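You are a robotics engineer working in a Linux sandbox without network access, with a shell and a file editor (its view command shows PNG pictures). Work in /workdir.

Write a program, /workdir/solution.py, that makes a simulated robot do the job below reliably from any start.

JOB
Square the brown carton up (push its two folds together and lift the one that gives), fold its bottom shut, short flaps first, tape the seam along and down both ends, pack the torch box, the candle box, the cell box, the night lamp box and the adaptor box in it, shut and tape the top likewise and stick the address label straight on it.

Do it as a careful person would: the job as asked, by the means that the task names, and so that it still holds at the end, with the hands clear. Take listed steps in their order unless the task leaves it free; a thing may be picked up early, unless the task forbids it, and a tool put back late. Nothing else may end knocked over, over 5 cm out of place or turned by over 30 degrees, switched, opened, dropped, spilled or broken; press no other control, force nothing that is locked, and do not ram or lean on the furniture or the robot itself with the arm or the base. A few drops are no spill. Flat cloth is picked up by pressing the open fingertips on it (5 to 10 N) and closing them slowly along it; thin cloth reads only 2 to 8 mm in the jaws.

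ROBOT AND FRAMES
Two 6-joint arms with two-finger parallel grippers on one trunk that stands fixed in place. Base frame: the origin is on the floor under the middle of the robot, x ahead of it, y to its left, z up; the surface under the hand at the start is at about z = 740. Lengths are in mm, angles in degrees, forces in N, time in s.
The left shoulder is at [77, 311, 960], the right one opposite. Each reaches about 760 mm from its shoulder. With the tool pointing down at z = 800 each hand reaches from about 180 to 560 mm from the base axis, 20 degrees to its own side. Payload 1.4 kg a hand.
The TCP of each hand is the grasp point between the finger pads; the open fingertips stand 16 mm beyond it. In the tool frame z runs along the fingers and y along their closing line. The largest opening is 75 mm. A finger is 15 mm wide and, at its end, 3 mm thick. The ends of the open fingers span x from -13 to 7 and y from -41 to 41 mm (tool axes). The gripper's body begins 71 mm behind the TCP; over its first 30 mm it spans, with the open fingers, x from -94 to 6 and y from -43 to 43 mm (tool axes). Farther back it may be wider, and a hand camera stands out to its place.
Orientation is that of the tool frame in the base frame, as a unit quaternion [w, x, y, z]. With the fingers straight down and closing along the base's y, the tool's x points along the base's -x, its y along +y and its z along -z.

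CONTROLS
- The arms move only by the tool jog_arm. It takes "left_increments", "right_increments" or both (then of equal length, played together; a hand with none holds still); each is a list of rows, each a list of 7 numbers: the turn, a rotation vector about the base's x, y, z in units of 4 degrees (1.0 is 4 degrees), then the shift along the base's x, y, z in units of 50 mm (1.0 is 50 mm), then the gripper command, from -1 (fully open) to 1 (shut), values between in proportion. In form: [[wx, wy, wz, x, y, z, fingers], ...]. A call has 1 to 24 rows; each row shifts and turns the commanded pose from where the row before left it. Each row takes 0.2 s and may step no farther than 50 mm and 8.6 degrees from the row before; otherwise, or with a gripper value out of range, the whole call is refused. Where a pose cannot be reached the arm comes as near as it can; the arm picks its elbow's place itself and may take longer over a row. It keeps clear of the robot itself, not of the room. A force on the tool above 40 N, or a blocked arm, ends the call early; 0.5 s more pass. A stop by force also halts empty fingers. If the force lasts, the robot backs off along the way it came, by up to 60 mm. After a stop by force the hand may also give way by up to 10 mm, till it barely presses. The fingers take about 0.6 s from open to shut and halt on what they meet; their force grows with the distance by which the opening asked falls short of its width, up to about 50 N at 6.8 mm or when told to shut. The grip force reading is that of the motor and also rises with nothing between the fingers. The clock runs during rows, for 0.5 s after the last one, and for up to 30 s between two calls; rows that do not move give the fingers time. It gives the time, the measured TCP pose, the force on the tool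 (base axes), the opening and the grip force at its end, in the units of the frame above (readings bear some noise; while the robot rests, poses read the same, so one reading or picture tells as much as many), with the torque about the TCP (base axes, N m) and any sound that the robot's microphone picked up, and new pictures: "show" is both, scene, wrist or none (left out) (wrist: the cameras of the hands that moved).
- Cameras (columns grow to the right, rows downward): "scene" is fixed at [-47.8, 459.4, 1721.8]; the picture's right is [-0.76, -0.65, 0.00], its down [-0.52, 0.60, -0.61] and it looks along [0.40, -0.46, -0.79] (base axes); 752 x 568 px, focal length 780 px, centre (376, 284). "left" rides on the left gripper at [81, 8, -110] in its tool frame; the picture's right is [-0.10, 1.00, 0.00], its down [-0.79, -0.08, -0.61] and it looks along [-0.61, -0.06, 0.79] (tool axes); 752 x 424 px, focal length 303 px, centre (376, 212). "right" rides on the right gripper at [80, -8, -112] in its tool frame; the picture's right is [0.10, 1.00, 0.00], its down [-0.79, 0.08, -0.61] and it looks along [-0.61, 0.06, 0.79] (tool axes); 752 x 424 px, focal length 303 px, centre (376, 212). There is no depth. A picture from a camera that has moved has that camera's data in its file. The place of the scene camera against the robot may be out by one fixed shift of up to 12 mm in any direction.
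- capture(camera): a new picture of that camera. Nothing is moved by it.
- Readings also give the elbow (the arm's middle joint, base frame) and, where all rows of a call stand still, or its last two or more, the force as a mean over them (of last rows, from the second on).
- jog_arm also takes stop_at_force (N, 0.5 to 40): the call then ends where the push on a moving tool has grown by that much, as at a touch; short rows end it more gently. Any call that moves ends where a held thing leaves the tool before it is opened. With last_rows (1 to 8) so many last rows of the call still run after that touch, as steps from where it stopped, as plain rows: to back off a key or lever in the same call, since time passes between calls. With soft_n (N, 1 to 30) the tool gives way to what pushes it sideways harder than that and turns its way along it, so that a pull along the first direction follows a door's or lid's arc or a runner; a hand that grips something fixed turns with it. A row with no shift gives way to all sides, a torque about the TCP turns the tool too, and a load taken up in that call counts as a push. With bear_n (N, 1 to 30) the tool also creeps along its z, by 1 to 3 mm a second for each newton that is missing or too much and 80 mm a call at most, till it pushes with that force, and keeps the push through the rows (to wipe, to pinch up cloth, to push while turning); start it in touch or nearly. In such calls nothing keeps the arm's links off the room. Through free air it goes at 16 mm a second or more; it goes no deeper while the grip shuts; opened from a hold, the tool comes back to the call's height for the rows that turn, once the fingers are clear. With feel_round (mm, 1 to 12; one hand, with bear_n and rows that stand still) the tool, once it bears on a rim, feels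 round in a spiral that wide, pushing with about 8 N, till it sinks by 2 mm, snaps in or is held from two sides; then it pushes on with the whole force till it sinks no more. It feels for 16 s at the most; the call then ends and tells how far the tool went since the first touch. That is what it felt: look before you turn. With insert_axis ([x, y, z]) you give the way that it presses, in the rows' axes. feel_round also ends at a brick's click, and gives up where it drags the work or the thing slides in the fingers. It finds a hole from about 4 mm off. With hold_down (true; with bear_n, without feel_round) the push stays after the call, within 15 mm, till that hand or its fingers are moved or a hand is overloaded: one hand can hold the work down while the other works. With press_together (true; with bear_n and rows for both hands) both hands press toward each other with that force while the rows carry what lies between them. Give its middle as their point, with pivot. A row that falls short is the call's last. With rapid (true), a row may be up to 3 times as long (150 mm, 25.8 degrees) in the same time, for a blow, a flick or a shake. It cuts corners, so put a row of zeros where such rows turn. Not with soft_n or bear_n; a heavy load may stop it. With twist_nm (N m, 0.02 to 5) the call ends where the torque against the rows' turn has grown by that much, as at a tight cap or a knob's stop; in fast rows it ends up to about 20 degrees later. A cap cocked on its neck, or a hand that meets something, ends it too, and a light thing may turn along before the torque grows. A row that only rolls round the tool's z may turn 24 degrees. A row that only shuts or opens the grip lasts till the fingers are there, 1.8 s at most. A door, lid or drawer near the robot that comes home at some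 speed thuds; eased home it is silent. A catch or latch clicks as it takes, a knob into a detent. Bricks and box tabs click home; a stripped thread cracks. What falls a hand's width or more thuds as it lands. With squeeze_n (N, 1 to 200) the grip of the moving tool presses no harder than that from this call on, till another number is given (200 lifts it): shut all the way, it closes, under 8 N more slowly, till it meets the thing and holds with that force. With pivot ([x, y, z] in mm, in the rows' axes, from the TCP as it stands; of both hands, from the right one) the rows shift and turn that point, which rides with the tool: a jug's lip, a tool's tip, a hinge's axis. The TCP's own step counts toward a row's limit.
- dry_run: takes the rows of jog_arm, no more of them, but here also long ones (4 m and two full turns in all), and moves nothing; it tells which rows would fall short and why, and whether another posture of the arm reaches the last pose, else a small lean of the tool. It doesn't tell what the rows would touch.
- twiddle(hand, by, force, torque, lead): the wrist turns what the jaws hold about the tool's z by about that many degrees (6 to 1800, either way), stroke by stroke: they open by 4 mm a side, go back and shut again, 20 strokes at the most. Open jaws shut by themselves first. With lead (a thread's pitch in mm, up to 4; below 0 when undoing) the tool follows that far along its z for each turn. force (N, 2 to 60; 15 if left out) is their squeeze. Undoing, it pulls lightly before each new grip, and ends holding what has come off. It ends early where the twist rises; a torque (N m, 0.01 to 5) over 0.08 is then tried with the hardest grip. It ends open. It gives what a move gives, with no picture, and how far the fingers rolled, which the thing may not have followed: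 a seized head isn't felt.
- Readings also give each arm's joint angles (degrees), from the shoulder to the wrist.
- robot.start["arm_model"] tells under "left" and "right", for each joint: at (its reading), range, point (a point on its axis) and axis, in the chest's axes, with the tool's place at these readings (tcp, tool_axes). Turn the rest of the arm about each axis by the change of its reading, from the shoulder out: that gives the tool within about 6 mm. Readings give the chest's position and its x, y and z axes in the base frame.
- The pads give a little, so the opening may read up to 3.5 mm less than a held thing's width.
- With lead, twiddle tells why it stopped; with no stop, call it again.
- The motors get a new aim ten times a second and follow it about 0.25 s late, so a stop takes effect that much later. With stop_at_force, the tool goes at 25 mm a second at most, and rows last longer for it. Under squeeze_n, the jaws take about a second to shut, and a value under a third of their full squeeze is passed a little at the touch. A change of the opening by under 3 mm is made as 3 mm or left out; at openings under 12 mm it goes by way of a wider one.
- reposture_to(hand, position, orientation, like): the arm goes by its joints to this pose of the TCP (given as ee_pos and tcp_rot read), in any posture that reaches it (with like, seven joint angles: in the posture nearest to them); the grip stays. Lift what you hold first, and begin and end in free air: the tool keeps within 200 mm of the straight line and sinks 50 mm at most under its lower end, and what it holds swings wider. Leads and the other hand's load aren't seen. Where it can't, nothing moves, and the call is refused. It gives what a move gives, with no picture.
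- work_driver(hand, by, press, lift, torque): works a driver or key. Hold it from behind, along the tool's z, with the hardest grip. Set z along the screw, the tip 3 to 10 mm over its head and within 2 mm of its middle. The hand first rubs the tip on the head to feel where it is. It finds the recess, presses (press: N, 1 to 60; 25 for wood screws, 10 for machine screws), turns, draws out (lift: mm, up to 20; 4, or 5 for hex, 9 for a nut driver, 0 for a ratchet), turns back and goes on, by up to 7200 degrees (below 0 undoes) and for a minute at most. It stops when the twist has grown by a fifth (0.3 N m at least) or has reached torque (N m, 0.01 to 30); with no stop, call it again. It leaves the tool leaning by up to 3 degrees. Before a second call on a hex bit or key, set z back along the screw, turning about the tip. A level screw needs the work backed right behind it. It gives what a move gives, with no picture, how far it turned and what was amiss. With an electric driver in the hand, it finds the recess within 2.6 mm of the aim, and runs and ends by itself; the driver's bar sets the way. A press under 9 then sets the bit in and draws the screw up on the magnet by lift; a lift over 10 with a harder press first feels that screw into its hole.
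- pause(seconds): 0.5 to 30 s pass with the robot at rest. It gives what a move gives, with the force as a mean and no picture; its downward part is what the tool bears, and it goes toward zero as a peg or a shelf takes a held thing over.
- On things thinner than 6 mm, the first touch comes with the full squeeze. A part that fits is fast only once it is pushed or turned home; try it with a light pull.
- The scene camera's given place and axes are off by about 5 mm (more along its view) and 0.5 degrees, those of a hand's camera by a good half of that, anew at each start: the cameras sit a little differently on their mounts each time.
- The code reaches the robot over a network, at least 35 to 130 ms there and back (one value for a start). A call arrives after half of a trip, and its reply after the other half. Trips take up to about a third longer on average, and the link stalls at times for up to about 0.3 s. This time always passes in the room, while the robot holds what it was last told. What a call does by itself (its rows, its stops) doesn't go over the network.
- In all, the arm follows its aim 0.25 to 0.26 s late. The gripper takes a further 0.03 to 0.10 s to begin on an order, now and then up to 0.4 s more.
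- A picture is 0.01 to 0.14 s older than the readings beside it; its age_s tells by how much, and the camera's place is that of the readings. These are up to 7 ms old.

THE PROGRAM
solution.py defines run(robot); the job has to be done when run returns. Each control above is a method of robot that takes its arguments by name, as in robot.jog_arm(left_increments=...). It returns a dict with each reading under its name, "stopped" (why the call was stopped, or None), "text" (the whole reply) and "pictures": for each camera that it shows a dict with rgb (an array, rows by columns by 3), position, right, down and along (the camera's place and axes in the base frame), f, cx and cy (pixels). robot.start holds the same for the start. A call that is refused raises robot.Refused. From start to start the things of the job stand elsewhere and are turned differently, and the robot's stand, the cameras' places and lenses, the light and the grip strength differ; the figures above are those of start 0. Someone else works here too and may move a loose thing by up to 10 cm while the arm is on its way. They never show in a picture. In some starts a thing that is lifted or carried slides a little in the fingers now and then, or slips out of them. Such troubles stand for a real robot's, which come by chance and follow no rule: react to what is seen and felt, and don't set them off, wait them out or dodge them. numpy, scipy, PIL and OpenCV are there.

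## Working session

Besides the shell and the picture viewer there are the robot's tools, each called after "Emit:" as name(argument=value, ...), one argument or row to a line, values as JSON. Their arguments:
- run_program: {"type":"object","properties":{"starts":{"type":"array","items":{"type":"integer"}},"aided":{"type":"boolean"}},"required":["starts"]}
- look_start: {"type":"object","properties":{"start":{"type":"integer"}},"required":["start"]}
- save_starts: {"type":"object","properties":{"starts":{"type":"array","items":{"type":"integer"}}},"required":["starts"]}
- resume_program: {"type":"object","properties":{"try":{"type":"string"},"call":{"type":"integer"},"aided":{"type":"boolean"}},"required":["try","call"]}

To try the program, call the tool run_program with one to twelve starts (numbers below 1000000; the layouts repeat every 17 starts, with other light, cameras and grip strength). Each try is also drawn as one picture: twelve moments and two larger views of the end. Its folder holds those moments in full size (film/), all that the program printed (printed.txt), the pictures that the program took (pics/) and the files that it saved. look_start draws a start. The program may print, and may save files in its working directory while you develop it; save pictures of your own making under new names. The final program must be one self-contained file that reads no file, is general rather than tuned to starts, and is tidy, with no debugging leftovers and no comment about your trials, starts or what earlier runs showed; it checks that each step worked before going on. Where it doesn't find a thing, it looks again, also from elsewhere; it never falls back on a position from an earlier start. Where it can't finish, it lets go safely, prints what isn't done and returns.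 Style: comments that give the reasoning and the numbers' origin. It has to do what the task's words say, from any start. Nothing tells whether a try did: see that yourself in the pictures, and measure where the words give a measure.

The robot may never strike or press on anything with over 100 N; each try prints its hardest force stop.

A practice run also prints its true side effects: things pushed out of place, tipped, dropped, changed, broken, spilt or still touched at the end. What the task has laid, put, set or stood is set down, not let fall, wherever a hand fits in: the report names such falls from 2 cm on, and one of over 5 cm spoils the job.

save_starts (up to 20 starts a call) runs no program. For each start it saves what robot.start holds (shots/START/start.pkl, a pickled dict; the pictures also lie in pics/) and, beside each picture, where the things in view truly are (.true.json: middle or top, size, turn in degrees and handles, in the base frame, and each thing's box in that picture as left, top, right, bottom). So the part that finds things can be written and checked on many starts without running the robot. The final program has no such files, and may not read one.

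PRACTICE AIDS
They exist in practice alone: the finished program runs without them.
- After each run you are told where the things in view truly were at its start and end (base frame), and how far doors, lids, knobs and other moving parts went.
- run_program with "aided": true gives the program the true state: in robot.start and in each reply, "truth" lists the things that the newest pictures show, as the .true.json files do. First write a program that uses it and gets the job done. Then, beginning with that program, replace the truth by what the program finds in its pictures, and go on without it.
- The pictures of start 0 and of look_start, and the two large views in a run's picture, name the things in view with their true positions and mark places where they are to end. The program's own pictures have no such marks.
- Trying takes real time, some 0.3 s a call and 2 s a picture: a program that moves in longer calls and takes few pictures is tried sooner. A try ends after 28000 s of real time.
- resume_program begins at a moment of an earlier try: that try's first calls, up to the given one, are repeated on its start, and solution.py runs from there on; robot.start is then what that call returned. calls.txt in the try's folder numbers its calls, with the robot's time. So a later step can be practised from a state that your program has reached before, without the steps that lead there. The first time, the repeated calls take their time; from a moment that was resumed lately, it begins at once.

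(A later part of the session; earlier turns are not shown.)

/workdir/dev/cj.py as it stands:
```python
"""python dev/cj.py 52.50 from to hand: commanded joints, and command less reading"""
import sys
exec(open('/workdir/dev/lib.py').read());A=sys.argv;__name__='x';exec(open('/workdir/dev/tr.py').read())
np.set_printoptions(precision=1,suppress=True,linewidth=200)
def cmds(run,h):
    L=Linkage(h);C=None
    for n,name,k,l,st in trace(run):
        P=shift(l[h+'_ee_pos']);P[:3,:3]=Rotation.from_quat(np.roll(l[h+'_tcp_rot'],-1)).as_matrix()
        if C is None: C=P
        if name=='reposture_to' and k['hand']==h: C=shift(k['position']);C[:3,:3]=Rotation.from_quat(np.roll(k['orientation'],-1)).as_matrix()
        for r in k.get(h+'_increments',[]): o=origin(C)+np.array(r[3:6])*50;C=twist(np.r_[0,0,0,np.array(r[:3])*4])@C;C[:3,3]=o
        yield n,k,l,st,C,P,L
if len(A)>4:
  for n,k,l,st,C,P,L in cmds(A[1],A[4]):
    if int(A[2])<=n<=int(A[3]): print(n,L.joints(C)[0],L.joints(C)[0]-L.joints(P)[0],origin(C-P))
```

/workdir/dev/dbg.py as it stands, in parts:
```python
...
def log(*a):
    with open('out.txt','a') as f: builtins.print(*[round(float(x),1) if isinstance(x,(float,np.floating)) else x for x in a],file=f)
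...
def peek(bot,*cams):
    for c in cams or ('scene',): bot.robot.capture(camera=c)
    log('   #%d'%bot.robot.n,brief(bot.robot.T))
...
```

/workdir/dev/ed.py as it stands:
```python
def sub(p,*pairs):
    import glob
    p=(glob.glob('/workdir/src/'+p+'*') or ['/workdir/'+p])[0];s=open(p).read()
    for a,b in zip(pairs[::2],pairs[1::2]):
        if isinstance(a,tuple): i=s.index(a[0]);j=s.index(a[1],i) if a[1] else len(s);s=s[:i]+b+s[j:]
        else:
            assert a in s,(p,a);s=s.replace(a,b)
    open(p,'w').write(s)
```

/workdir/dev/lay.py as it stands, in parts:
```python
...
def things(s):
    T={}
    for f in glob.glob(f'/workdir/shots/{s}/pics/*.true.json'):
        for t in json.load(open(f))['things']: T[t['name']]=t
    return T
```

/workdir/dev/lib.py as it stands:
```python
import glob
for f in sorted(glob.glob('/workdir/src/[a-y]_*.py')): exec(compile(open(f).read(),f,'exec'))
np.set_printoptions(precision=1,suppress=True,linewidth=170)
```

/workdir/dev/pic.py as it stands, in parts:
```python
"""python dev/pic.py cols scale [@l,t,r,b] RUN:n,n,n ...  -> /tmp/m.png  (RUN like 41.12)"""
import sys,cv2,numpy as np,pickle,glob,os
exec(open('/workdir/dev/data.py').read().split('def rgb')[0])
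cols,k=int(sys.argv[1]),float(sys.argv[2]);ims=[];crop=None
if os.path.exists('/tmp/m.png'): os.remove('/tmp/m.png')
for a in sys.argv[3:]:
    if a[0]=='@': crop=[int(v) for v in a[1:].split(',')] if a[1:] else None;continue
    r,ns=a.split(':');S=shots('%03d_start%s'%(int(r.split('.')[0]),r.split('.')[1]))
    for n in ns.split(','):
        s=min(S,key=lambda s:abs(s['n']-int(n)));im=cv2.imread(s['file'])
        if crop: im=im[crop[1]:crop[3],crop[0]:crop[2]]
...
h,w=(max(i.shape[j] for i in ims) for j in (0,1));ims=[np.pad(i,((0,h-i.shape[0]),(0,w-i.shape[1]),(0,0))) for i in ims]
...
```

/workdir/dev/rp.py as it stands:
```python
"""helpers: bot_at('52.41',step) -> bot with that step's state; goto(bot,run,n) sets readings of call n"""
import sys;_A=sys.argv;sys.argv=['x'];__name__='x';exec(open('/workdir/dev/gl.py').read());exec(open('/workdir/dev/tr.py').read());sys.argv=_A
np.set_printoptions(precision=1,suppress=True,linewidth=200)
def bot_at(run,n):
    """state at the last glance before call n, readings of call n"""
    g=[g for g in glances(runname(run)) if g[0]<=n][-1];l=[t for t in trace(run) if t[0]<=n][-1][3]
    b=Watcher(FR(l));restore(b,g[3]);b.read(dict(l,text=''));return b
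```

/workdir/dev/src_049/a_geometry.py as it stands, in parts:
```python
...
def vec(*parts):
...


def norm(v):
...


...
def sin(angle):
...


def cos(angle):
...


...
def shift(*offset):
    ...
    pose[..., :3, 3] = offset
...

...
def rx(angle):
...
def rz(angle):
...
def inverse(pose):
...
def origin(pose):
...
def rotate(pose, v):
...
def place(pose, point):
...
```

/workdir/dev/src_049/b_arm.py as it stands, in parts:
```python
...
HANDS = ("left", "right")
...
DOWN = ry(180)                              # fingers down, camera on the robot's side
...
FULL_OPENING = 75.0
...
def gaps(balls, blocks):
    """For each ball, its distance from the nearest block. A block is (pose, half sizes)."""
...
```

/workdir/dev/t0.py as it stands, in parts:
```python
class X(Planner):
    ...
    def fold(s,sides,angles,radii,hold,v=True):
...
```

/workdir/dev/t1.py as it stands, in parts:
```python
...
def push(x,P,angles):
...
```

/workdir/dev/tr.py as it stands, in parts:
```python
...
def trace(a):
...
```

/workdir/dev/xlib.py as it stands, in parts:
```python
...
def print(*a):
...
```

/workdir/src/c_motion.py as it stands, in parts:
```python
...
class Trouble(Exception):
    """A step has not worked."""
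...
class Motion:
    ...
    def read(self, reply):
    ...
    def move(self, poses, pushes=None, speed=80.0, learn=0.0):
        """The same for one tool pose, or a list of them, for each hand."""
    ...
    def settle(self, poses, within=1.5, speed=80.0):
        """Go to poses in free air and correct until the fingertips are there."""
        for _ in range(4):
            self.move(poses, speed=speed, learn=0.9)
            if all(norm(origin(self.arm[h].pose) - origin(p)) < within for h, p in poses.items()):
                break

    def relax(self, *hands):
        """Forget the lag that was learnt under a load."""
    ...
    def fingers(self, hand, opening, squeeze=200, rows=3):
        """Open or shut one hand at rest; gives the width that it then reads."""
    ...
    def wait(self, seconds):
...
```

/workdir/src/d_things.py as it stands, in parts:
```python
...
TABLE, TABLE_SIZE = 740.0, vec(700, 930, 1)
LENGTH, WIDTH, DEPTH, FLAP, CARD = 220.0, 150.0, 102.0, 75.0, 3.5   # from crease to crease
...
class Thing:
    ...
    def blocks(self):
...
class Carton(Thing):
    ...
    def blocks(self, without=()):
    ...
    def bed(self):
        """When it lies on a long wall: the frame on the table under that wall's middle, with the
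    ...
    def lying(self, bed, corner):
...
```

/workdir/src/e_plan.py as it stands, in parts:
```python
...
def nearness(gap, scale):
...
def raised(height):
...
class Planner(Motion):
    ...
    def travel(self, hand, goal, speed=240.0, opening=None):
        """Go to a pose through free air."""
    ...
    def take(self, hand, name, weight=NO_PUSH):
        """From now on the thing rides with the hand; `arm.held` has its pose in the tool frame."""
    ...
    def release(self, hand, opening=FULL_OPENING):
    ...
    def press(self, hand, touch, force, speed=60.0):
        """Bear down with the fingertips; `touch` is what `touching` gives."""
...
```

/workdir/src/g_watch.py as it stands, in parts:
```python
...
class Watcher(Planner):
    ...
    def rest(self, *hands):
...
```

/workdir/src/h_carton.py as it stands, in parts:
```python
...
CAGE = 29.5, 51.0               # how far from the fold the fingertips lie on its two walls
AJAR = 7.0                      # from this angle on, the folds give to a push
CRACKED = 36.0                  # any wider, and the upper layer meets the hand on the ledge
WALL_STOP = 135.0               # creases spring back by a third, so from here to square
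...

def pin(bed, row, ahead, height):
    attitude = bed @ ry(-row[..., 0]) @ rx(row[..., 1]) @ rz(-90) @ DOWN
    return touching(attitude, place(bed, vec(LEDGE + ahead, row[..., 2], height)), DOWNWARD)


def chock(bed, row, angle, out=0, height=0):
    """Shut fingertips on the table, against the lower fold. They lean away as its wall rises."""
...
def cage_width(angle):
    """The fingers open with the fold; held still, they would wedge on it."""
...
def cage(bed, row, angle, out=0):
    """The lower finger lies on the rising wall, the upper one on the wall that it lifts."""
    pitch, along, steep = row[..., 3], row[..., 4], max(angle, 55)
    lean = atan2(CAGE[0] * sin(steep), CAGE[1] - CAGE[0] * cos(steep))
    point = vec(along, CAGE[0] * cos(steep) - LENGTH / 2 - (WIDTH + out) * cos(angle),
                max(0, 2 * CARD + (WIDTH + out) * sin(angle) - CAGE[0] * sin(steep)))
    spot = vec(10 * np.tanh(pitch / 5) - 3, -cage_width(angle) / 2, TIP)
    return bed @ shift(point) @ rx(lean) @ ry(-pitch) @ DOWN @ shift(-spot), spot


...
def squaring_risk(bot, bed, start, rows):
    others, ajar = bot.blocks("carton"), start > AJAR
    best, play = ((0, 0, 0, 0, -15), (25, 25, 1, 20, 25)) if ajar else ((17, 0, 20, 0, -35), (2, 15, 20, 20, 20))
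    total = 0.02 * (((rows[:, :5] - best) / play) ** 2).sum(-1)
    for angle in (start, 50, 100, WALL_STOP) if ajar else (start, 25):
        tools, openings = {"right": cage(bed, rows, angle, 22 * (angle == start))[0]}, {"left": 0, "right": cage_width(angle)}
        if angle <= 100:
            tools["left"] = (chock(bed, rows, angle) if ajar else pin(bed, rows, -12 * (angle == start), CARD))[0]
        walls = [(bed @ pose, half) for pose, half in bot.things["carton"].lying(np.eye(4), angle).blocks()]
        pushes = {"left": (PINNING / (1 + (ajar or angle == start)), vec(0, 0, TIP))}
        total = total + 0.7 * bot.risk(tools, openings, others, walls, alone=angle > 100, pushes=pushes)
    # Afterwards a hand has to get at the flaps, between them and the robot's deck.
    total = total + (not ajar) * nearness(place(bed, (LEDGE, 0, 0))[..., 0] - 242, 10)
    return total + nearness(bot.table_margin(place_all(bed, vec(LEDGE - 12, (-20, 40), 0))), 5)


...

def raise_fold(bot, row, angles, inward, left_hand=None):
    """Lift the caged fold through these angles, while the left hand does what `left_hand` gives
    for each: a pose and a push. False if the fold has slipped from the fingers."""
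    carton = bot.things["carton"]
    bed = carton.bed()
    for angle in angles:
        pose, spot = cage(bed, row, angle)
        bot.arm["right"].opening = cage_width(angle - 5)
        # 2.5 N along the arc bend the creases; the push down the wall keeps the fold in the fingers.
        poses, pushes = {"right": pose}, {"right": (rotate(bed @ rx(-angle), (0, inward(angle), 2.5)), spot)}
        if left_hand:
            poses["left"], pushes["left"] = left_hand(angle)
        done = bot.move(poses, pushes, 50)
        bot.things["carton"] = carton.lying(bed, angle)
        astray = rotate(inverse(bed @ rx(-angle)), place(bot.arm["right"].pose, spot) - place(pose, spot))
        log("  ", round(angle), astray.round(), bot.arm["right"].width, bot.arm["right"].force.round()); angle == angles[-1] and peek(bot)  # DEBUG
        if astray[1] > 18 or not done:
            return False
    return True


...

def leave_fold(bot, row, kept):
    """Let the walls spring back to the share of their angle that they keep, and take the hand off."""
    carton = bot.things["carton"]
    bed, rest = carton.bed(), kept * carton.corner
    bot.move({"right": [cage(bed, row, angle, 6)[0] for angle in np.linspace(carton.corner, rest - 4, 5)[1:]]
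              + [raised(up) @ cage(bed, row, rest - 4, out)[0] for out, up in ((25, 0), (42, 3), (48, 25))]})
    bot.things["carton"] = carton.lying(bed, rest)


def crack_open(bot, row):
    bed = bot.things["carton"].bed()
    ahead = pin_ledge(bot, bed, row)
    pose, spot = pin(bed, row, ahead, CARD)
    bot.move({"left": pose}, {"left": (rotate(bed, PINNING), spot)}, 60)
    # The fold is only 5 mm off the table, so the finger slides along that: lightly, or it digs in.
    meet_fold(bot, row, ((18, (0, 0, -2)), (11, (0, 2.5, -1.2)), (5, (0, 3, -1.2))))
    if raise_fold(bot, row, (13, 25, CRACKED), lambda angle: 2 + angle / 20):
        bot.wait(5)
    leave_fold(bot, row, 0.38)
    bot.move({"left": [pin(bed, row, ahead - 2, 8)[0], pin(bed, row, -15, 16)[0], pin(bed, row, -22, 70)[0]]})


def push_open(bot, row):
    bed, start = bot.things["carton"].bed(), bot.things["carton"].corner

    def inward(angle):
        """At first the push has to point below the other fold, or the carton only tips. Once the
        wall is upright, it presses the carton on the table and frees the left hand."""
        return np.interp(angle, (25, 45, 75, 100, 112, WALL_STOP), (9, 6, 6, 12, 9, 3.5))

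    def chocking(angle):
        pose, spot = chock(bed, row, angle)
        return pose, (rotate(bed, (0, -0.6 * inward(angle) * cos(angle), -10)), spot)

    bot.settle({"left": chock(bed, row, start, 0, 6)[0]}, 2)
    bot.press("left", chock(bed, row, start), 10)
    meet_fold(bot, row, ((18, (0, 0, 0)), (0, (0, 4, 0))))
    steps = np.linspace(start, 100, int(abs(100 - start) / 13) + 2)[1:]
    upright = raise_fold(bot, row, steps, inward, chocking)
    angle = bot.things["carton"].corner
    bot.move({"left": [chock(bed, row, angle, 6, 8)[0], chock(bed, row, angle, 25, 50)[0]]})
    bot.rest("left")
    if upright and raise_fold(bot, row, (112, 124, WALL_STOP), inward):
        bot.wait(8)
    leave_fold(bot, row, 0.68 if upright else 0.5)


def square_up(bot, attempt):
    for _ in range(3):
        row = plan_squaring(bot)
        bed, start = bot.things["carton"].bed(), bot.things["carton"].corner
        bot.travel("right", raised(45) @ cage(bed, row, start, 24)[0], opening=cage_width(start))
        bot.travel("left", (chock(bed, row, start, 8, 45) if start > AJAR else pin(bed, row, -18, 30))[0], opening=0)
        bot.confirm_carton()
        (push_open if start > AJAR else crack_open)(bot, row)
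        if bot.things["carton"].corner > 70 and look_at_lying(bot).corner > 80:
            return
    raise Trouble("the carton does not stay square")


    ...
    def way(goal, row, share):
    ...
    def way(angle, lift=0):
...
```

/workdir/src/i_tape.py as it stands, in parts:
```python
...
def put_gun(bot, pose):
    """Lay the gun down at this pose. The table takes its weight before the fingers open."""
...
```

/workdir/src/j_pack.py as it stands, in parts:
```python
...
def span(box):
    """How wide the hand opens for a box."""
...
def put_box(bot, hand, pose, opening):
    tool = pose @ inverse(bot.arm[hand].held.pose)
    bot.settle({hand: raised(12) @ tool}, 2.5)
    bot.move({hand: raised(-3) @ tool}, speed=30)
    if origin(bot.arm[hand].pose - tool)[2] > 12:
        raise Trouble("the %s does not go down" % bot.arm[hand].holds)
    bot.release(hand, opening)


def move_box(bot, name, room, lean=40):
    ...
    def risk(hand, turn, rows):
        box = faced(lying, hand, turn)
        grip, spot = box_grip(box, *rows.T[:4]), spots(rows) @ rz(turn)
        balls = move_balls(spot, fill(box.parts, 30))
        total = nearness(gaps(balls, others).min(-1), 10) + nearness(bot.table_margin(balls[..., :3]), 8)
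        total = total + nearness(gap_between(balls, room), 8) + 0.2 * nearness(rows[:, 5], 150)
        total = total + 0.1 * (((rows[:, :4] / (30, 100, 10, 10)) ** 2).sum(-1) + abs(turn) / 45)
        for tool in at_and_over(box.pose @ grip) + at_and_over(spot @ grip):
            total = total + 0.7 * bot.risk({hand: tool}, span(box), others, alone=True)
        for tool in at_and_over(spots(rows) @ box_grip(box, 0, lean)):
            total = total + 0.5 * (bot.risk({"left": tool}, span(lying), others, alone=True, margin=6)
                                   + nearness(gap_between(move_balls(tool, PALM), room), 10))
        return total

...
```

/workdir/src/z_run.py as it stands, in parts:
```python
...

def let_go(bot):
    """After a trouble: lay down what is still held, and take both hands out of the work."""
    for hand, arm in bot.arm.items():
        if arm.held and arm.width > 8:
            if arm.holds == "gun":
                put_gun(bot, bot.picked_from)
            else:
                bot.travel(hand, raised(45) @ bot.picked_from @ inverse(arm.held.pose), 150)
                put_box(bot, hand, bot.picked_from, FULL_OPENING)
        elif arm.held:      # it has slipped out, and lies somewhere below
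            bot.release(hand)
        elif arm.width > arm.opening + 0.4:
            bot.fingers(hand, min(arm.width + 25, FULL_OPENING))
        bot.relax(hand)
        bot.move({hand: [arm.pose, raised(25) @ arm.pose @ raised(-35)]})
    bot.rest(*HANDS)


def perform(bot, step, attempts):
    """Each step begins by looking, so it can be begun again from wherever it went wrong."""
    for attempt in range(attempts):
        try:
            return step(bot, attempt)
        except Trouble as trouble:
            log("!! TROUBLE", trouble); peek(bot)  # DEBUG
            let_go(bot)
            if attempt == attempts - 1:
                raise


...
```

```bash
cd /workdir && sed -n 44,62p runs/052_start41/out.txt | cut -c1-150 | grep -v view; sed -n 72,95p runs/052_start41/out.txt | cut -c1-150| grep -v view; python dev/tr.py 52.41 415 426 left; python dev/cj.py 52.41 417 422 left; python dev/pic.py 3 1.1 @150,50,550,400 52.41:133,140,166
```

```text
   see #115 carton 0.93 [ 472. -222.  756.] -87.3 c 9.3 [0. 0. 0. 0.] err [-1.  1. -0.] | [463, -150, 742] yaw -88.0 tilt 0 lw=8 rw=8
  plan square up [  8.8   8.6   0.    7.7 -17.4] risk 0.02
   see #120 carton 0.89 [ 472. -220.  755.] -87.5 c 8.6 [-0. -0. -0.  0.] err [-1.  3.  1.] | [463, -150, 742] yaw -88.0 tilt 0 lw=8 rw=8
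   meet 18 [ 0.5 -0.1 -1.1] [-3.9  1.3  1.1]
   meet 0 [-0.4  4.6  1.9] [ 4.  -6.3 -1.5]
   22 [1. 5. 5.] 42.9 [  3. -10.   1.]
   35 [2. 3. 4.] 43.3 [  3. -11.   2.]
   48 [ 2. -0.  4.] 42.8 [ 4. -8.  2.]
   61 [ 4. -2. -2.] 45.2 [ 2. -8.  4.]
   74 [  8.  -9. -16.] 53.3 [  2. -12.   8.]
   87 [ 13.  -6. -20.] 68.9 [  2. -12.  10.]
   100 [ 12.   2. -30.] 75.1 [  0. -13.  13.]
   #135 [468, -140, 745] yaw -86.0 tilt 2 lw=78 rw=78
   112 [-7. 29. -7.] 65.7 [ 5. -2. -2.]
   see #144 carton 0.96 [466. -76. 778.] -89.4 c 27.5 [0. 0. 0. 0.] err [-2. -1. -0.] | [460, -10, 742] yaw -90.0 tilt 0 lw=28 rw=28
   #166 [461, -7, 742] yaw -90.0 tilt 0 lw=18 rw=18
   see #175 carton 0.96 [466. -77. 767.] -89.8 c 18.1 [0. 0. 0. 0.] err [-2.  0. -0.] | [461, -7, 742] yaw -90.0 tilt 0 lw=18 rw=18
  plan square up [ -1.4 -12.9   0.   10.5  20. ] risk 3.91
     why | | finger:1 | | finger:1 | | finger:-2 palm:-2 |
   see #180 carton 0.95 [466. -76. 766.] -89.7 c 17.2 [0. 1. 0. 1.] err [-3.  1.  1.] | [461, -7, 742] yaw -90.0 tilt 0 lw=18 rw=18
   meet 18 [-0.5 -0.4  0.2] [-0.3 -0.3  0.8]
   meet 0 [-1.7 -1.1 -1. ] [-3.2 -5.4  1.7]
   30 [-1. -0.  9.] 42.2 [-3. -8.  3.]
   41 [-1. -1.  9.] 42.2 [ 0. -7.  5.]
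   53 [-0. -2.  4.] 43.4 [ 2. -7.  4.]
   65 [-1. -2. -3.] 46.9 [ 1. -8.  4.]
   77 [-3. -0. -5.] 56.3 [-2. -7.  4.]
   88 [-5.  3. -8.] 70.5 [-2. -7.  8.]
   100 [-4.  0. -6.] 71.8 [-1. -3. 12.]
   #195 [460, -4, 744] yaw -91.0 tilt 1 ltf=2 lw=97 rw=97
   112 [-1.  4.  7.] 66.7 [-2. -0.  6.]
   124 [-6. 15.  4.] 69.9 [-4. -2.  3.]
   135 [ -2.   7. -11.] 73.8 [-1. -4.  7.]
   #201 [461, -13, 742] yaw -91.0 tilt 0 ltf=2 lw=135 rw=135
   see #208 carton 0.97 [468.  -9. 818.] -91.1 c 92.4 [0. 0. 0. 0.] err [-0. -1. -0.] | [461, -12, 742] yaw -91.0 tilt 0 lw=92 rw=92
415 fingers L 7 d 0 0 0 @ 450 192 769 F 0 -1 0 w 49.1
416 pick_box L 4 d 4 10 53 @ 450 202 817 F 0 0 -2 w 49.1
417 travel L 16 d 142 -24 -15 @ 598 177 818 F 1 0 1 w 49.1
418 settle L 3 d 13 -1 -35 @ 611 176 790 F -4 1 2 w 48.9
419 settle L 1 d -3 0 -10 @ 614 175 785 F 3 -1 3 w 49.0
420 settle L 1 d -5 2 0 @ 616 174 780 F 5 -1 4 w 48.9
421 settle L 1 d -9 1 -7 @ 615 174 779 F -4 2 3 w 48.9
422 put_box L 4 d -8 2 -18 @ 614 175 778 F 2 0 9 w 48.9
424 travel L 20 d -140 11 70 @ 449 194 814 F -1 -1 0 w 48.9
425 settle L 3 d 2 -3 -33 @ 449 191 782 F 0 0 0 w 48.9
426 put_box L 3 d 0 1 -16 @ 453 190 776 F 0 0 5 w 49.0
417 [12.5 65.6 42.1 52.6 89.9  3.5] [-0.1  0.6  0.5 -0.7 -0.2 -0.7] [-0.5  0.6 -7.3]
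418 [12.  72.1 37.5 50.2 88.9  3.3] [-0.3  2.  -0.6 -0.6 -0.7 -0.4] [ -0.5   1.4 -15.1]
419 [12.  73.4 37.1 50.1 88.7  3.4] [-0.2  1.7  1.1 -1.1 -0.4 -0.4] [ -5.9   2.1 -21. ]
420 [12.1 72.3 39.4 49.7 89.5  3.5] [-0.1  1.   0.9  1.5  0.2 -0.2] [-13.3   4.8 -15.5]
421 [12.2 73.6 38.  52.5 89.6  4.2] [-0.1  2.   0.3  3.3  0.2  0.3] [-21.1   6.1 -21.9]
422 [12.2 74.4 40.4 50.8 89.6  4.2] [-0.1  3.7  0.7  3.1  0.1  0.3] [-28.5   7.5 -39.3]
```

View /tmp/m.png

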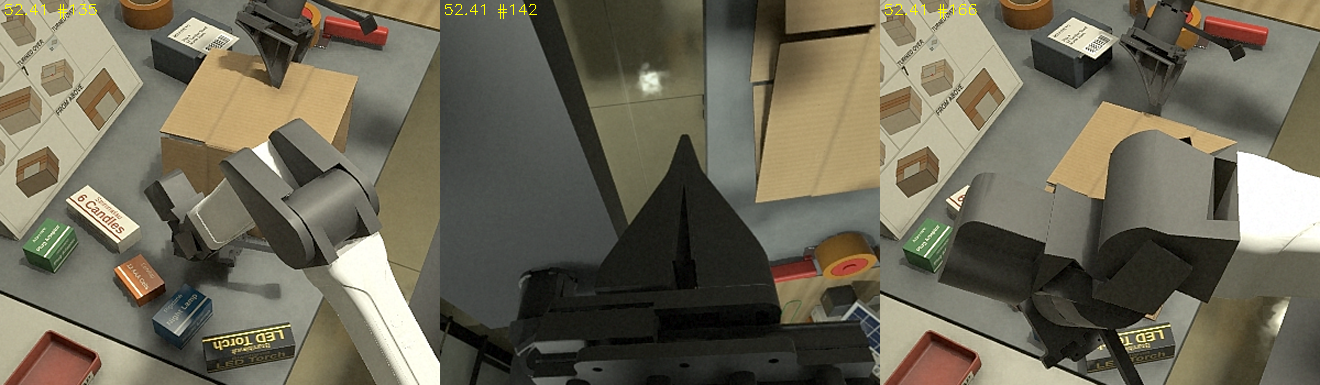

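```bash
cd /workdir && cat > /tmp/a.py <<'E'
exec(open('/workdir/dev/rp.py').read())
for run in ('52.41','52.36','52.50'):
    for n,name,k,l,st in trace(run):
        if 'raise_fold' in st and 'left_increments' in k or 'press' in st and 'push_open' in st:
            b=bot_at(run,n);c=b.things['carton'];bed=c.bed();L=inverse(bed)@b.arm['left'].pose;R=inverse(bed)@b.arm['right'].pose
            balls=b.balls('left');tip=place(L,(0,0,16))
            sl=max(0,tip[1]-117)
            a=[a for a in range(30,140) if gaps(balls[10:].take([i for i in range(len(balls)-10) if not 22<=i<32],0),c.lying(bed@shift(0,sl,0),a).blocks()).min()<0]
            i=gaps(balls,c.lying(bed@shift(0,sl,0),a[0]+3).blocks()).argmin()
            print(run,n,'tip',tip,'lean %.0f'%np.degrees(np.arcsin(-L[1,2])),'free to',a[0],i,b.arm['left'].force,b.arm['right'].force)
E
python /tmp/a.py
```

```text
52.41 123 tip [-15.3 121.5   3.5] lean -0 free to 67 72 [ 2.6 -0.5 14.3] [-1.   0.3  0.5]
52.41 128 tip [-16.8 119.    3.6] lean 0 free to 67 72 [-5.6  9.4 13.3] [  3.4 -10.3   0.6]
52.41 129 tip [-16.4 119.7   3.7] lean -0 free to 67 72 [ 1.7  2.3 13.6] [  3.1 -10.7   2.2]
52.41 130 tip [-16.3 120.2   3.4] lean -0 free to 67 72 [ 0.1  3.  13.8] [ 3.9 -7.5  1.7]
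52.41 131 tip [-15.7 120.6   3.7] lean 2 free to 70 72 [ 0.6  1.5 10.9] [ 1.8 -8.4  4.3]
52.41 132 tip [-15.1 121.9   3.1] lean 15 free to 83 72 [ 1.2  1.2 11.6] [  1.8 -11.5   7.7]
52.41 133 tip [-15.  122.5   2.2] lean 28 free to 96 72 [ 2.2  1.2 12.5] [  2.  -12.1   9.8]
52.41 134 tip [-14.6 123.3   1.7] lean 40 free to 109 72 [ 1.   1.2 10.3] [  0.2 -12.7  13.4]
52.41 157 tip [ 19.4 119.5   2.5] lean -0 free to 57 64 [-4.6  1.5 11.3] [-1.3 -0.1  0.8]
52.41 162 tip [ 18.3 116.2   2.9] lean 0 free to 57 64 [-2.5  3.3  9.9] [ 0.7  0.  -1.2]
52.41 183 tip [ 18.3 119.    2.7] lean -0 free to 57 64 [ 4.3 -1.6 13.4] [-2.4  0.4  0.3]
52.41 188 tip [ 17.7 117.2   2.8] lean 0 free to 57 64 [-0.2  4.6 12.6] [-2.6 -8.3  3.2]
52.41 189 tip [ 18.5 117.8   2.7] lean 0 free to 57 64 [-4.9  3.7 10.2] [ 0.2 -7.   5. ]
52.41 190 tip [ 18.6 118.1   2.6] lean 0 free to 57 64 [-4.6  3.5  9.4] [ 1.8 -7.3  4.4]
52.41 191 tip [ 18.4 118.3   2.9] lean 7 free to 64 64 [ 2.2  0.8 11.3] [ 1.4 -7.8  3.7]
52.41 192 tip [ 18.9 119.5   2.7] lean 18 free to 76 64 [ 3.1  1.3 11.6] [-2.4 -7.   4.1]
52.41 193 tip [ 19.7 121.6   3. ] lean 29 free to 86 64 [ 0.7  0.4 11. ] [-2.3 -7.4  8.1]
52.41 194 tip [ 21.4 121.    4.5] lean 40 free to 97 64 [-2.4  0.8 13.8] [-0.6 -2.9 12.3]
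52.36 134 tip [-43.  121.4  -1.1] lean -1 free to 65 72 [ 2.  -1.7 12.3] [-0.3 -0.2  1.1]
52.36 139 tip [-43.7 118.6  -0.7] lean -0 free to 66 72 [-3.3  6.6 10.2] [ 2.  -8.7  0.1]
52.36 140 tip [-43.3 119.2  -0.9] lean -0 free to 66 72 [-2.   3.7 10.3] [-0.3 -5.8 -1.3]
52.36 141 tip [-43.  119.6  -0.7] lean -0 free to 66 72 [-1.3  1.9  7.8] [ 0.4 -4.5 -0.9]
52.36 142 tip [-43.2 120.1  -0.5] lean 4 free to 70 72 [3.6 0.8 8.7] [ 0.3 -6.3  2.2]
52.36 143 tip [-42.7 121.3  -1.1] lean 16 free to 83 72 [1.5 0.4 9.1] [-0.6 -8.3  2.7]
52.36 144 tip [-42.4 122.3  -1.2] lean 28 free to 95 72 [2.1 0.5 8.4] [-0.8 -4.7  8. ]
52.36 145 tip [-41.9 123.7  -1.6] lean 40 free to 108 72 [-1.   0.7 12.2] [ 0.4 -1.9 10.2]
52.50 91 tip [-17.8 123.6   3.6] lean -1 free to 67 72 [ 2.1 -1.  12.6] [-2.2  0.6  0.3]
52.50 96 tip [-19.6 118.6   3.5] lean -0 free to 67 72 [-5.2  8.6 12. ] [ 2.  -9.1  1.3]
52.50 97 tip [-19.6 119.6   3.8] lean -0 free to 67 72 [ 0.5  2.8 12.9] [-1.  -7.4  1.9]
52.50 98 tip [-19.5 120.2   3.4] lean -0 free to 67 72 [-3.2  4.4 13.2] [-1.4 -4.4  2.6]
52.50 99 tip [-20.  120.9   3.7] lean 3 free to 71 72 [ 0.8  1.8 10.9] [ 5.6 -9.4  3.8]
52.50 100 tip [-19.3 122.8   3. ] lean 15 free to 83 72 [ 1.2  0.9 12.1] [-1.1 -8.7  4.8]
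52.50 101 tip [-19.2 123.8   2.1] lean 28 free to 97 72 [ 0.7  1.4 11.7] [-0.2 -9.5  7. ]
52.50 102 tip [-18.6 124.7   1.2] lean 40 free to 109 72 [-0.1  1.1 13.3] [-2.6 -6.2 12.7]
```

```bash
cd /workdir && python dev/tr.py 52.41 150 165 | cut -c1-160; python dev/tr.py 52.41 183 188 right
```

```text
150 travel R 11 d 137 29 -147 @ 487 -245 874 F 1 -1 1 w 41.3
151 travel L 8 d 93 -1 -200 @ 481 118 801 F 4 -1 1 w 0.0
155 settle L 3 d -3 -9 -44 @ 480 114 757 F 3 0 2 w 0.0
156 settle L 1 d 2 -3 4 @ 480 110 758 F -1 0 1 w 0.0
157 press L 4 d -4 7 -38 @ 481 112 756 F -5 2 11 w 0.0
158 fingers R 1 d 0 0 0 @ 488 -246 874 F -1 1 1 w 41.3
159 meet_fold R 3 d -4 4 -43 @ 488 -244 834 F -6 0 0 w 41.5
160 meet_fold R 2 d 0 4 -8 @ 489 -245 828 F 0 -1 2 w 41.3
161 meet_fold R 5 d -5 34 -2 @ 484 -206 824 F 0 0 2 w 41.3
162 raise_fold L 5 d 3 -19 7 @ 480 109 756 F -2 3 10 w 0.0 R 5 d -2 25 31 @ 476 -181 843 F 1 0 -1 w 41.3
163 push_open L 6 d 3 41 81 @ 480 135 801 F 6 -3 0 w 0.0
164 travel L 11 d -157 200 284 @ 327 338 1090 F 0 -1 0 w 0.0
165 leave_fold R 11 d 12 -105 -19 @ 487 -281 823 F -1 1 -2 w 41.3
183 press R 0 d  @ 486 -257 846 F -2 0 0 w 41.6
184 fingers R 1 d 0 0 0 @ 486 -257 846 F -2 1 1 w 41.6
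185 meet_fold R 3 d -5 5 -43 @ 486 -254 806 F 0 0 0 w 41.6
186 meet_fold R 1 d 0 3 -7 @ 486 -251 800 F 0 0 1 w 41.6
187 meet_fold R 5 d -4 34 0 @ 485 -236 793 F -3 -5 2 w 42.2
188 raise_fold R 5 d -3 29 39 @ 485 -218 830 F -3 -8 3 w 42.2
```

```bash
cd /workdir && cat > /tmp/e.py <<'E'
exec(open('/workdir/dev/ed.py').read())
sub('c_','''            self.move(poses, speed=speed, learn=0.9)
''','''            self.move(poses, speed=speed, learn=0.9)
            if any(norm(self.arm[hand].force) > 15 for hand in poses):     # more than the joints' friction
                raise Trouble("something is in the hand's way")
''')
sub('j_','''    if origin(bot.arm[hand].pose - tool)[2] > 12:''','''    if origin(bot.arm[hand].pose - tool)[2] > 18:       # the lowest box is 24 mm high''',
'''.sum(-1) + abs(turn) / 45)
''','''.sum(-1) + abs(turn) / 45)
        total = total + nearness(span(box) - box.size[1] - 8, 4)    # a finger may land on a box this wide
''')
sub('z_',('def let_go','def perform'),'''def free_hand(bot, hand):
    """Lay down what a hand still holds, and draw it out of the work."""
    arm = bot.arm[hand]
    bot.relax(hand)
    if arm.held and arm.width > 8:
        if arm.holds == "gun":
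            put_gun(bot, bot.picked_from)
        else:
            bot.travel(hand, raised(45) @ bot.picked_from @ inverse(arm.held.pose), 150)
            put_box(bot, hand, bot.picked_from, FULL_OPENING)
    elif arm.held:      # it has slipped out, and lies somewhere below
        bot.release(hand)
    elif arm.width > arm.opening + 0.4:
        bot.fingers(hand, min(arm.width + 25, FULL_OPENING), rows=5)
    bot.move({hand: [arm.pose, raised(25) @ arm.pose @ raised(-35)]})


def let_go(bot):
    """After a trouble, bring both hands to rest. They may be stopped again on the way."""
    for attempt in range(4):
        try:
            for hand in HANDS:
                if bot.arm[hand].held or origin(bot.arm[hand].pose)[2] < TABLE + 300:
                    free_hand(bot, hand)
            return bot.rest(*HANDS[::(-1) ** attempt])
        except Trouble as trouble:
            log("!! TROUBLE in let_go", trouble)  # DEBUG
            if attempt == 3:
                raise trouble


''')
sub('h_','''@ rx(row[..., 1]) @ rz(-90) @ DOWN
''','''@ rx(row[..., 1]) @ rz(-99) @ DOWN
''','''def pin(bed, row, ahead, height):
''','''def pin(bed, row, ahead, height):
    """Shut fingertips on the ledge, turned by 9 degrees so that their roots clear the rising flaps."""
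''','''    point = vec(along, CAGE[0] * cos(steep) - LENGTH / 2 - (WIDTH + out) * cos(angle),
                max(0, 2 * CARD + (WIDTH + out) * sin(angle) - CAGE[0] * sin(steep)))
''','''    point = vec(along, CAGE[0] * cos(steep) - LENGTH / 2 - WIDTH * cos(angle) - out * cos(angle / 2),
                max(7 * (angle > AJAR), 2 * CARD + WIDTH * sin(angle) + out * sin(angle / 2) - CAGE[0] * sin(steep)))
''','''cage(bed, rows, angle, 22 * (angle == start))''','''cage(bed, rows, angle, BESIDE * (angle == start))''',
'''AJAR = 7.0 ''','''BESIDE = 27.0                   # drawn out this far, the lower finger passes the fold by 1 cm
AJAR = 7.0 ''','''cage(bed, row, start, 24)''','''cage(bed, row, start, BESIDE)''',
('def raise_fold','def leave_fold'),'''def raise_fold(bot, row, angles, inward, left_hand=None, bending=2.5):
    """Lift the caged fold through these angles, while the left hand does what `left_hand` gives
    for each: a pose and a push. The push down the wall keeps the fold in the fingers, and the one
    along the arc bends the creases. Gives what the latter has come to, or 0 if the fold has slipped."""
    carton = bot.things["carton"]
    bed = carton.bed()
    for angle in angles:
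        pose, spot = cage(bed, row, angle)
        bot.arm["right"].opening = cage_width(angle - 5)
        poses, pushes = {"right": pose}, {"right": (rotate(bed @ rx(-angle), (0, inward(angle), bending)), spot)}
        if left_hand:
            poses["left"], pushes["left"] = left_hand(angle)
        done = bot.move(poses, pushes, 50)
        bot.things["carton"] = carton.lying(bed, angle)
        astray = rotate(inverse(bed @ rx(-angle)), place(bot.arm["right"].pose, spot) - place(pose, spot))
        log("  ", round(angle), astray.round(), bot.arm["right"].width, bot.arm["right"].force.round(), round(bending, 1)); angle == angles[-1] and peek(bot)  # DEBUG
        if astray[1] > 18 or not done:
            return 0
        bending = np.clip(bending - 0.1 * astray[2], 2, 2.5 + angle / 25)    # the hand gives by 0.1 N a mm
    return bending


def meet_fold(bot, row):
    """Bring the lower finger under the fold."""
    carton, arm = bot.things["carton"], bot.arm["right"]
    bed, spot = carton.bed(), cage(np.eye(4), row, carton.corner)[1]

    def at(out, height=0):
        return raised(height) @ cage(bed, row, carton.corner, out)[0]

    bot.fingers("right", cage_width(carton.corner), squeeze=14, rows=1)     # so that the fold can open them
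    bot.move({"right": at(BESIDE, 8)}, learn=0.8)
    if carton.corner > AJAR:
        bot.move({"right": at(18)}, speed=40)
        bot.move({"right": at(0)}, {"right": (rotate(bed, (0, 4, 0)), spot)}, 40)
        return
    # The flat fold is only 5 mm off the table, on which the rubber fingertip would stick.
    # So the finger feels for the table, and comes in just above it.
    bot.press("right", (at(BESIDE), spot), 2, 30)
    table = place(arm.pose - at(BESIDE), spot)[2]
    log("   table", table, arm.force)  # DEBUG
    bot.move({"right": at(BESIDE, table + 5)}, speed=40)
    bot.settle({"right": at(21, table + 2)}, 1.0)
    bot.move({"right": at(11, table + 2)}, speed=25)
    log("   meet", rotate(inverse(bed), place(arm.pose - at(11, table), spot)), arm.force)  # DEBUG
    bot.move({"right": at(6, table)}, {"right": (rotate(bed, (0, 2.5, -0.5)), spot)}, 40)
    log("   meet", rotate(inverse(bed), place(arm.pose - at(6, table), spot)), arm.force)  # DEBUG


''','''((25, 0), (42, 3), (48, 25))''','''((22, 0), (38, 3), (44, 25))''',
'''    # The fold is only 5 mm off the table, so the finger slides along that: lightly, or it digs in.
    meet_fold(bot, row, ((18, (0, 0, -2)), (11, (0, 2.5, -1.2)), (5, (0, 3, -1.2))))
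''','''    meet_fold(bot, row)
''',('''    meet_fold(bot, row, ((18, (0, 0, 0))''','''def square_up'''),'''    meet_fold(bot, row)
    bending = raise_fold(bot, row, np.linspace(start, 100, int(abs(100 - start) / 13) + 2)[1:], inward, chocking)
    angle = bot.things["carton"].corner
    bot.move({"left": [chock(bed, row, angle, 6, 8)[0], chock(bed, row, angle, 25, 50)[0]]})
    bot.rest("left")
    if bending and raise_fold(bot, row, (112, 124, WALL_STOP), inward, None, min(bending, 3.5)):
        bot.wait(8)
    leave_fold(bot, row, 0.68 if bending else 0.5)


''')
E
python /tmp/e.py; for s in 36 41 50; do echo == $s; grep -E "^ +[0-9.]+ [lr] \[|plan fold|^   #.*tf=|^   #.*bf=" runs/052_start$s/out.txt | awk '/plan fold/{f=1} f' | sed -E 's/\] yaw.*tilt/] t/; s/ (lw|rw)=[0-9]+//g; s/ [a-z]bf=9[01]//g; s/\. / /g; s/  +/ /g' | cut -c1-130 | head -75; done
```

```text
== 36
 plan fold the flaps [21.2 16 3.5 23.2 5.3 58.1 2.9 25.4 17.6 33.6 14.9 4.9 67.7 2.3] risk 1.38
 6 l [-5 1 -0.] 2.5 r [-7 -2 -1.] 2.0
 20 l [ 8 -0 -9.] 4.9 r [ 7 -1 -5.] 4.1
 40 l [ 5 -1 -8.] 6.3 r [11 -0 -6.] 7.5
 #189 [367, -86, 866] t 90 lbf=34 rbf=25
 60 l [ 3 -1 -8.] 7.2 r [ 3 -1 -3.] 8.4
 #191 [368, -86, 866] t 90 bbf=-3 fbf=-4 lbf=56 rbf=54
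 80 l [-5 -1 8.] 5.6 r [-16 -7 6.] 3.7
 96 l [-5 -2 3.] 4.1 r [-4 -7 6.] 2.4
 115 l [-2 3 -2.] 3.5 r [5 0 1.] 4.0
 132 l [-4 -0 -1.] 2.3 r [ 3 2 -6.] 5.0
 143 l [ 1 -0 0.] 3.8 r [-2 2 -7.] 4.4
 150.0 l [-8 0 -1.] 3.8 r [-2 2 -7.] 3.9
 150.0 l [-7 0 -1.] 3.8 r [-1 3 -7.] 3.8
 #199 [368, -86, 866] t 90 bbf=-2 fbf=-2 lbf=149 rbf=151
 plan fold the flaps [ 21.5 49.4 -27.7 -19.8 -0.5 -43.1 0.5 5.5 45.3 8.9 7 -5.1 -67 -1.5] risk 0.20
 4 l [-5 4 -1.] 2.4 r [-6 -1 -0.] 2.2
 12 l [ 4 3 -2.] 3.5 r [ 4 -0 -6.] 3.4
 25 l [10 3 -4.] 6.6 r [12 -1 -9.] 6.9
 42 l [ 5 3 -4.] 8.3 r [ 8 -3 -12.] 9.4
 #219 [369, -85, 866] t 90 bbf=36 fbf=29 lbf=93 rbf=93
 #220 [369, -85, 866] t 90 bbf=36 fbf=29 lbf=93 rbf=93
 60 l [-3 3 -5.] 7.3
 #222 [369, -84, 866] t 90 bbf=67 btf=2 fbf=32 lbf=93
 74 l [-7 2 0.] 5.2
 86 l [-3 1 -0.] 4.4
 #225 [374, -79, 866] t 90 btf=8 fbf=25
 60 r [ 3 -1 -5.] 6.8
 #229 [376, -77, 866] t 90 btf=10 fbf=48
 74 r [1 0 0.] 7.2
 86 r [-3 4 -2.] 6.3
 89.0 r [-1 4 -2.] 5.8
 #233 [375, -79, 866] t 90 btf=8 ftf=-2
 #280 [373, -82, 866] t 90 btf=8
 #289 [373, -82, 866] t 90 btf=8
 #299 [373, -82, 866] t 90
 #305 [373, -82, 866] t 90
 #387 [400, -20, 792] t 90 ltf=-2
 #412 [401, -20, 792] t 90 ltf=-2
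 #451 [401, -20, 792] t 90 ltf=-2
 #476 [401, -20, 792] t 90 ltf=-2
 #517 [401, -20, 792] t 90 ltf=-2
 plan fold the flaps [ 2.7 46.6 -14.8 -40 -7.1 -0 -9.6 28 50 -9.3 -39 24 68.5 13 ] risk 0.28
 plan fold the flaps [ 28 12.7 -2.8 2.3 -16.7 -71.1 19.6 2.8 24.1 24.1 24.2 6.1 4.4 -19.5] risk 0.61
 6 l [-6 -1 4.] 2.1 r [-7 -5 -1.] 2.0
 20 l [ 5 -0 -3.] 3.7 r [ 7 -5 -4.] 4.1
 40 l [ 2 -0 -3.] 4.3 r [12 -5 -8.] 7.8
 #537 [400, -20, 792] t 90 ltf=23 rtf=35
 60 l [ 1 0 -1.] 4.6 r [-12 -6 -4.] 4.3
 #539 [400, -20, 792] t 90 ltf=72 rtf=57
 80 l [ 4 2 12.] 5.7 r [-6 -8 13.] 2.5
 96 l [-2 1 3.] 5.2 r [ 2 -4 8.] 3.2
 #542 [395, -17, 792] t 90 ltf=95 rtf=96
 115 l [-4 1 -2.] 4.1
 132 l [-4 -1 -3.] 2.8
 143 l [ 2 -1 -1.] 3.8
 150.0 l [-6 -2 -3.] 3.8
 150.0 l [-6 -1 -3.] 3.8
 #550 [395, -17, 792] t 90 ltf=101 rtf=148
 4 l [-7 2 -1.] 2.0
 12 l [ 2 3 -3.] 2.6
 25 l [11 4 -5.] 6.0
 42 l [ 9 5 -5.] 8.5
 #560 [395, -17, 792] t 90 btf=29 ltf=101 rtf=92
 60 l [-7 6 -4.] 6.4
 #562 [395, -17, 792] t 90 btf=66 ltf=101 rtf=92
 74 l [-5 7 3.] 4.7
 86 l [-2 6 3.] 4.1
 #565 [395, -17, 792] t 90 btf=87 ltf=101 rtf=92
 4 r [-4 -1 1.] 2.7
 12 r [ 2 -1 -0.] 3.4
 25 r [ 6 -0 -1.] 5.2
 42 r [ 4 -1 -4.] 6.2
 #577 [395, -17, 792] t 90 btf=90 ftf=38 ltf=90 rtf=92
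 60 r [-3 1 -4.] 5.4
== 41
 plan fold the flaps [ 28 15.4 7 -8.5 -23 -65.3 3 28 13.4 35.7 17.9 2.7 45.1 -2.9] risk 0.88
 6 l [-4 -1 -0.] 2.8 r [-5 -1 -3.] 2.4
 20 l [ 6 1 -5.] 4.6 r [ 8 -0 -5.] 4.9
 40 l [ 3 1 -6.] 5.4 r [ 8 1 -5.] 7.2
 #238 [365, -71, 866] t 90 lbf=37 rbf=30
 60 l [ 2 3 -6.] 6.0 r [ 1 1 -4.] 7.6
 #240 [365, -71, 866] t 90 bbf=-3 fbf=-2 lbf=58 rbf=59
 80 l [-2 2 8.] 5.3 r [-6 -3 4.] 5.9
 96 l [-3 3 4.] 4.3 r [-5 -4 3.] 4.5
 115 l [-0 3 1.] 4.2 r [-3 0 -2.] 3.7
 132 l [-3 1 -3.] 3.3 r [ 4 3 -6.] 4.8
 143 l [-4 0 -1.] 3.8 r [-4 3 -6.] 3.8
 150.0 l [-9 0 1.] 3.8 r [-1 3 -6.] 3.8
 150.0 l [-9 -0 0.] 3.8 r [-1 3 -6.] 3.8
 #248 [363, -68, 866] t 90 bbf=-2 fbf=-2 lbf=150 rbf=152
 plan fold the flaps [ 23.3 47.1 -27.2 -20.3 -0.2 12.7 -3 11 50 5.5 -3.9 -10.3 -22.9 -1.9] risk 0.15
 4 l [-4 4 -2.] 2.9 r [-5 -0 -2.] 2.4
 12 l [ 3 4 -3.] 3.8 r [ 5 0 -6.] 3.8
 25 l [10 3 -5.] 6.9 r [12 0 -9.] 7.5
 42 l [ 3 4 -4.] 7.9 r [ 4 0 -10.] 8.6
 #268 [364, -66, 866] t 90 bbf=39 fbf=39 rbf=92
 #269 [364, -66, 866] t 90 bbf=39 fbf=39 rbf=92
 60 l [-3 3 -5.] 7.1
 #271 [364, -66, 866] t 90 bbf=65 fbf=39 rbf=92
 74 l [-7 -0 -2.] 4.8
 86 l [ 1 -4 -3.] 5.0
 #274 [367, -63, 866] t 90 bbf=87 btf=4 fbf=35 rbf=92
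 60 r [ 2 2 -7.] 6.5
 #278 [367, -62, 866] t 90 btf=5 fbf=59 rbf=92
 74 r [-3 4 -4.] 5.7
 86 r [-1 6 -4.] 5.3
 89.0 r [ 1 6 -2.] 5.6
 #282 [367, -63, 866] t 90 btf=4 rbf=92
 #331 [365, -62, 866] t 90 btf=4 rbf=92
 #340 [365, -62, 866] t 90 btf=4 rbf=92
 #350 [365, -62, 866] t 90 rbf=92
 #356 [365, -62, 866] t 90 rbf=92
 #423 [441, -112, 853] t 88
 #481 [381, -45, 792] t 90
 #521 [383, -44, 792] t 90 ltf=-2
 #541 [383, -44, 792] t 90 ltf=-2
 #594 [383, -45, 792] t 90 ltf=-2
 #622 [383, -45, 792] t 90
 #657 [383, -45, 792] t 90
 #707 [383, -45, 792] t 90
 plan fold the flaps [ 9.3 43.5 -31.8 -40 -8 2 -9 25 50 -7.3 -33.1 19.8 62.3 11.4] risk 0.40
 plan fold the flaps [ 26.2 14.5 -5.6 1.5 -5.6 -94.4 17.8 10.1 22 34.8 21.8 4.8 9 -22 ] risk 0.76
 6 l [-5 -0 3.] 2.6 r [-8 -1 -1.] 2.0
 20 l [2 0 1.] 3.3 r [ 6 -2 -3.] 3.9
 40 l [ 3 -0 -3.] 4.1 r [15 -2 -4.] 8.5
 #725 [383, -45, 792] t 90 ltf=20 rtf=37
 60 l [ 0 -1 -3.] 4.2 r [-9 -3 -0.] 5.9
 #727 [383, -45, 792] t 90 ltf=69 rtf=60
 80 l [ 3 -1 15.] 5.2 r [-6 -6 14.] 3.9
 96 l [0 1 5.] 5.2 r [ 3 -5 10.] 4.8
 #730 [382, -44, 792] t 90 ltf=94 rtf=96
 115 l [-5 2 -2.] 3.8
 132 l [-3 -0 -2.] 2.9
 143 l [ 2 0 -2.] 3.8
 150.0 l [-6 -1 -2.] 3.8
 150.0 l [-5 -1 -2.] 3.8
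 #738 [382, -44, 792] t 90 ltf=101 rtf=151
 12 l [-4 1 1.] 2.9
 25 l [ 7 1 -1.] 5.0
 42 l [16 1 -5.] 9.9
 #750 [382, -44, 792] t 90 btf=21 ltf=101 rtf=91
 60 l [ 23 -7 -22.] 10.0
 #752 [382, -45, 792] t 90 btf=21 ltf=101 rtf=91
 #754 [387, -65, 792] t 90 btf=-28 ltf=101 rtf=91
 #759 [387, -68, 792] t 90 btf=-10 ltf=97 rtf=91
== 50
 plan fold the flaps [28 14.8 5.7 16.9 7.4 65.9 -0.3 27.9 12.3 38.7 16.6 0.5 51.1 -3 ] risk 0.89
 6 l [-5 1 -0.] 2.6 r [-6 -2 -2.] 2.2
 20 l [ 7 0 -6.] 4.7 r [ 8 -1 -6.] 4.6
 40 l [ 4 0 -7.] 5.8 r [ 8 1 -7.] 7.1
 #145 [387, -88, 866] t 90 lbf=36 rbf=30
 60 l [ 3 -0 -6.] 6.5 r [ 0 0 -5.] 7.2
 #147 [387, -88, 866] t 90 bbf=-3 fbf=-3 lbf=58 rbf=58
 80 l [-6 -0 7.] 4.8 r [-14 -4 6.] 2.9
 96 l [-2 -2 4.] 4.1 r [-4 -4 6.] 2.0
 115 l [-2 -4 2.] 3.4 r [ 7 -3 4.] 4.2
 132 l [-2 -2 -2.] 2.7 r [ 0 -1 -1.] 4.3
 143 l [ 1 -1 -1.] 3.8 r [-1 -1 -1.] 3.9
 150.0 l [-6 -0 -1.] 3.8 r [-0 -1 -1.] 3.8
 150.0 l [-6 -0 -1.] 3.8 r [-0 -1 -1.] 3.8
 #155 [384, -86, 866] t 90 bbf=-2 fbf=-2 lbf=146 rbf=149
 plan fold the flaps [ 16.8 49 -31.8 -24.1 -0 -26.6 0.2 19.3 49.4 0.5 -7.6 -12.3 -45.3 -2.5] risk 0.22
 4 l [ -5 22 -33.] 2.6 r [-0 1 -0.] 3.9
 12 l [ 4 18 -28.] 3.7 r [ 6 4 -4.] 5.7
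 25 l [ 11 18 -32.] 7.1 r [12 7 -7.] 9.2
 42 l [ -1 18 -41.] 6.7 r [ 5 10 -14.] 10.0
 #175 [386, -103, 866] t 90 bbf=-6 btf=-2 fbf=47 lbf=89 rbf=92
 #176 [386, -103, 866] t 90 bbf=-6 btf=-2 fbf=47 lbf=89 rbf=92
 60 l [ -0 17 -38.] 6.6
 #178 [382, -108, 866] t 90 bbf=-12 btf=-7 fbf=49 ftf=4 lbf=89 rbf=92
 74 l [ -6 7 -16.] 4.9
 #181 [366, -135, 871] t 91 bbf=-40 btf=-2 fbf=69 ftf=4 lbf=89
 #188 [410, -33, 866] t 90 bbf=-17 btf=2 fbf=35 lbf=88
```

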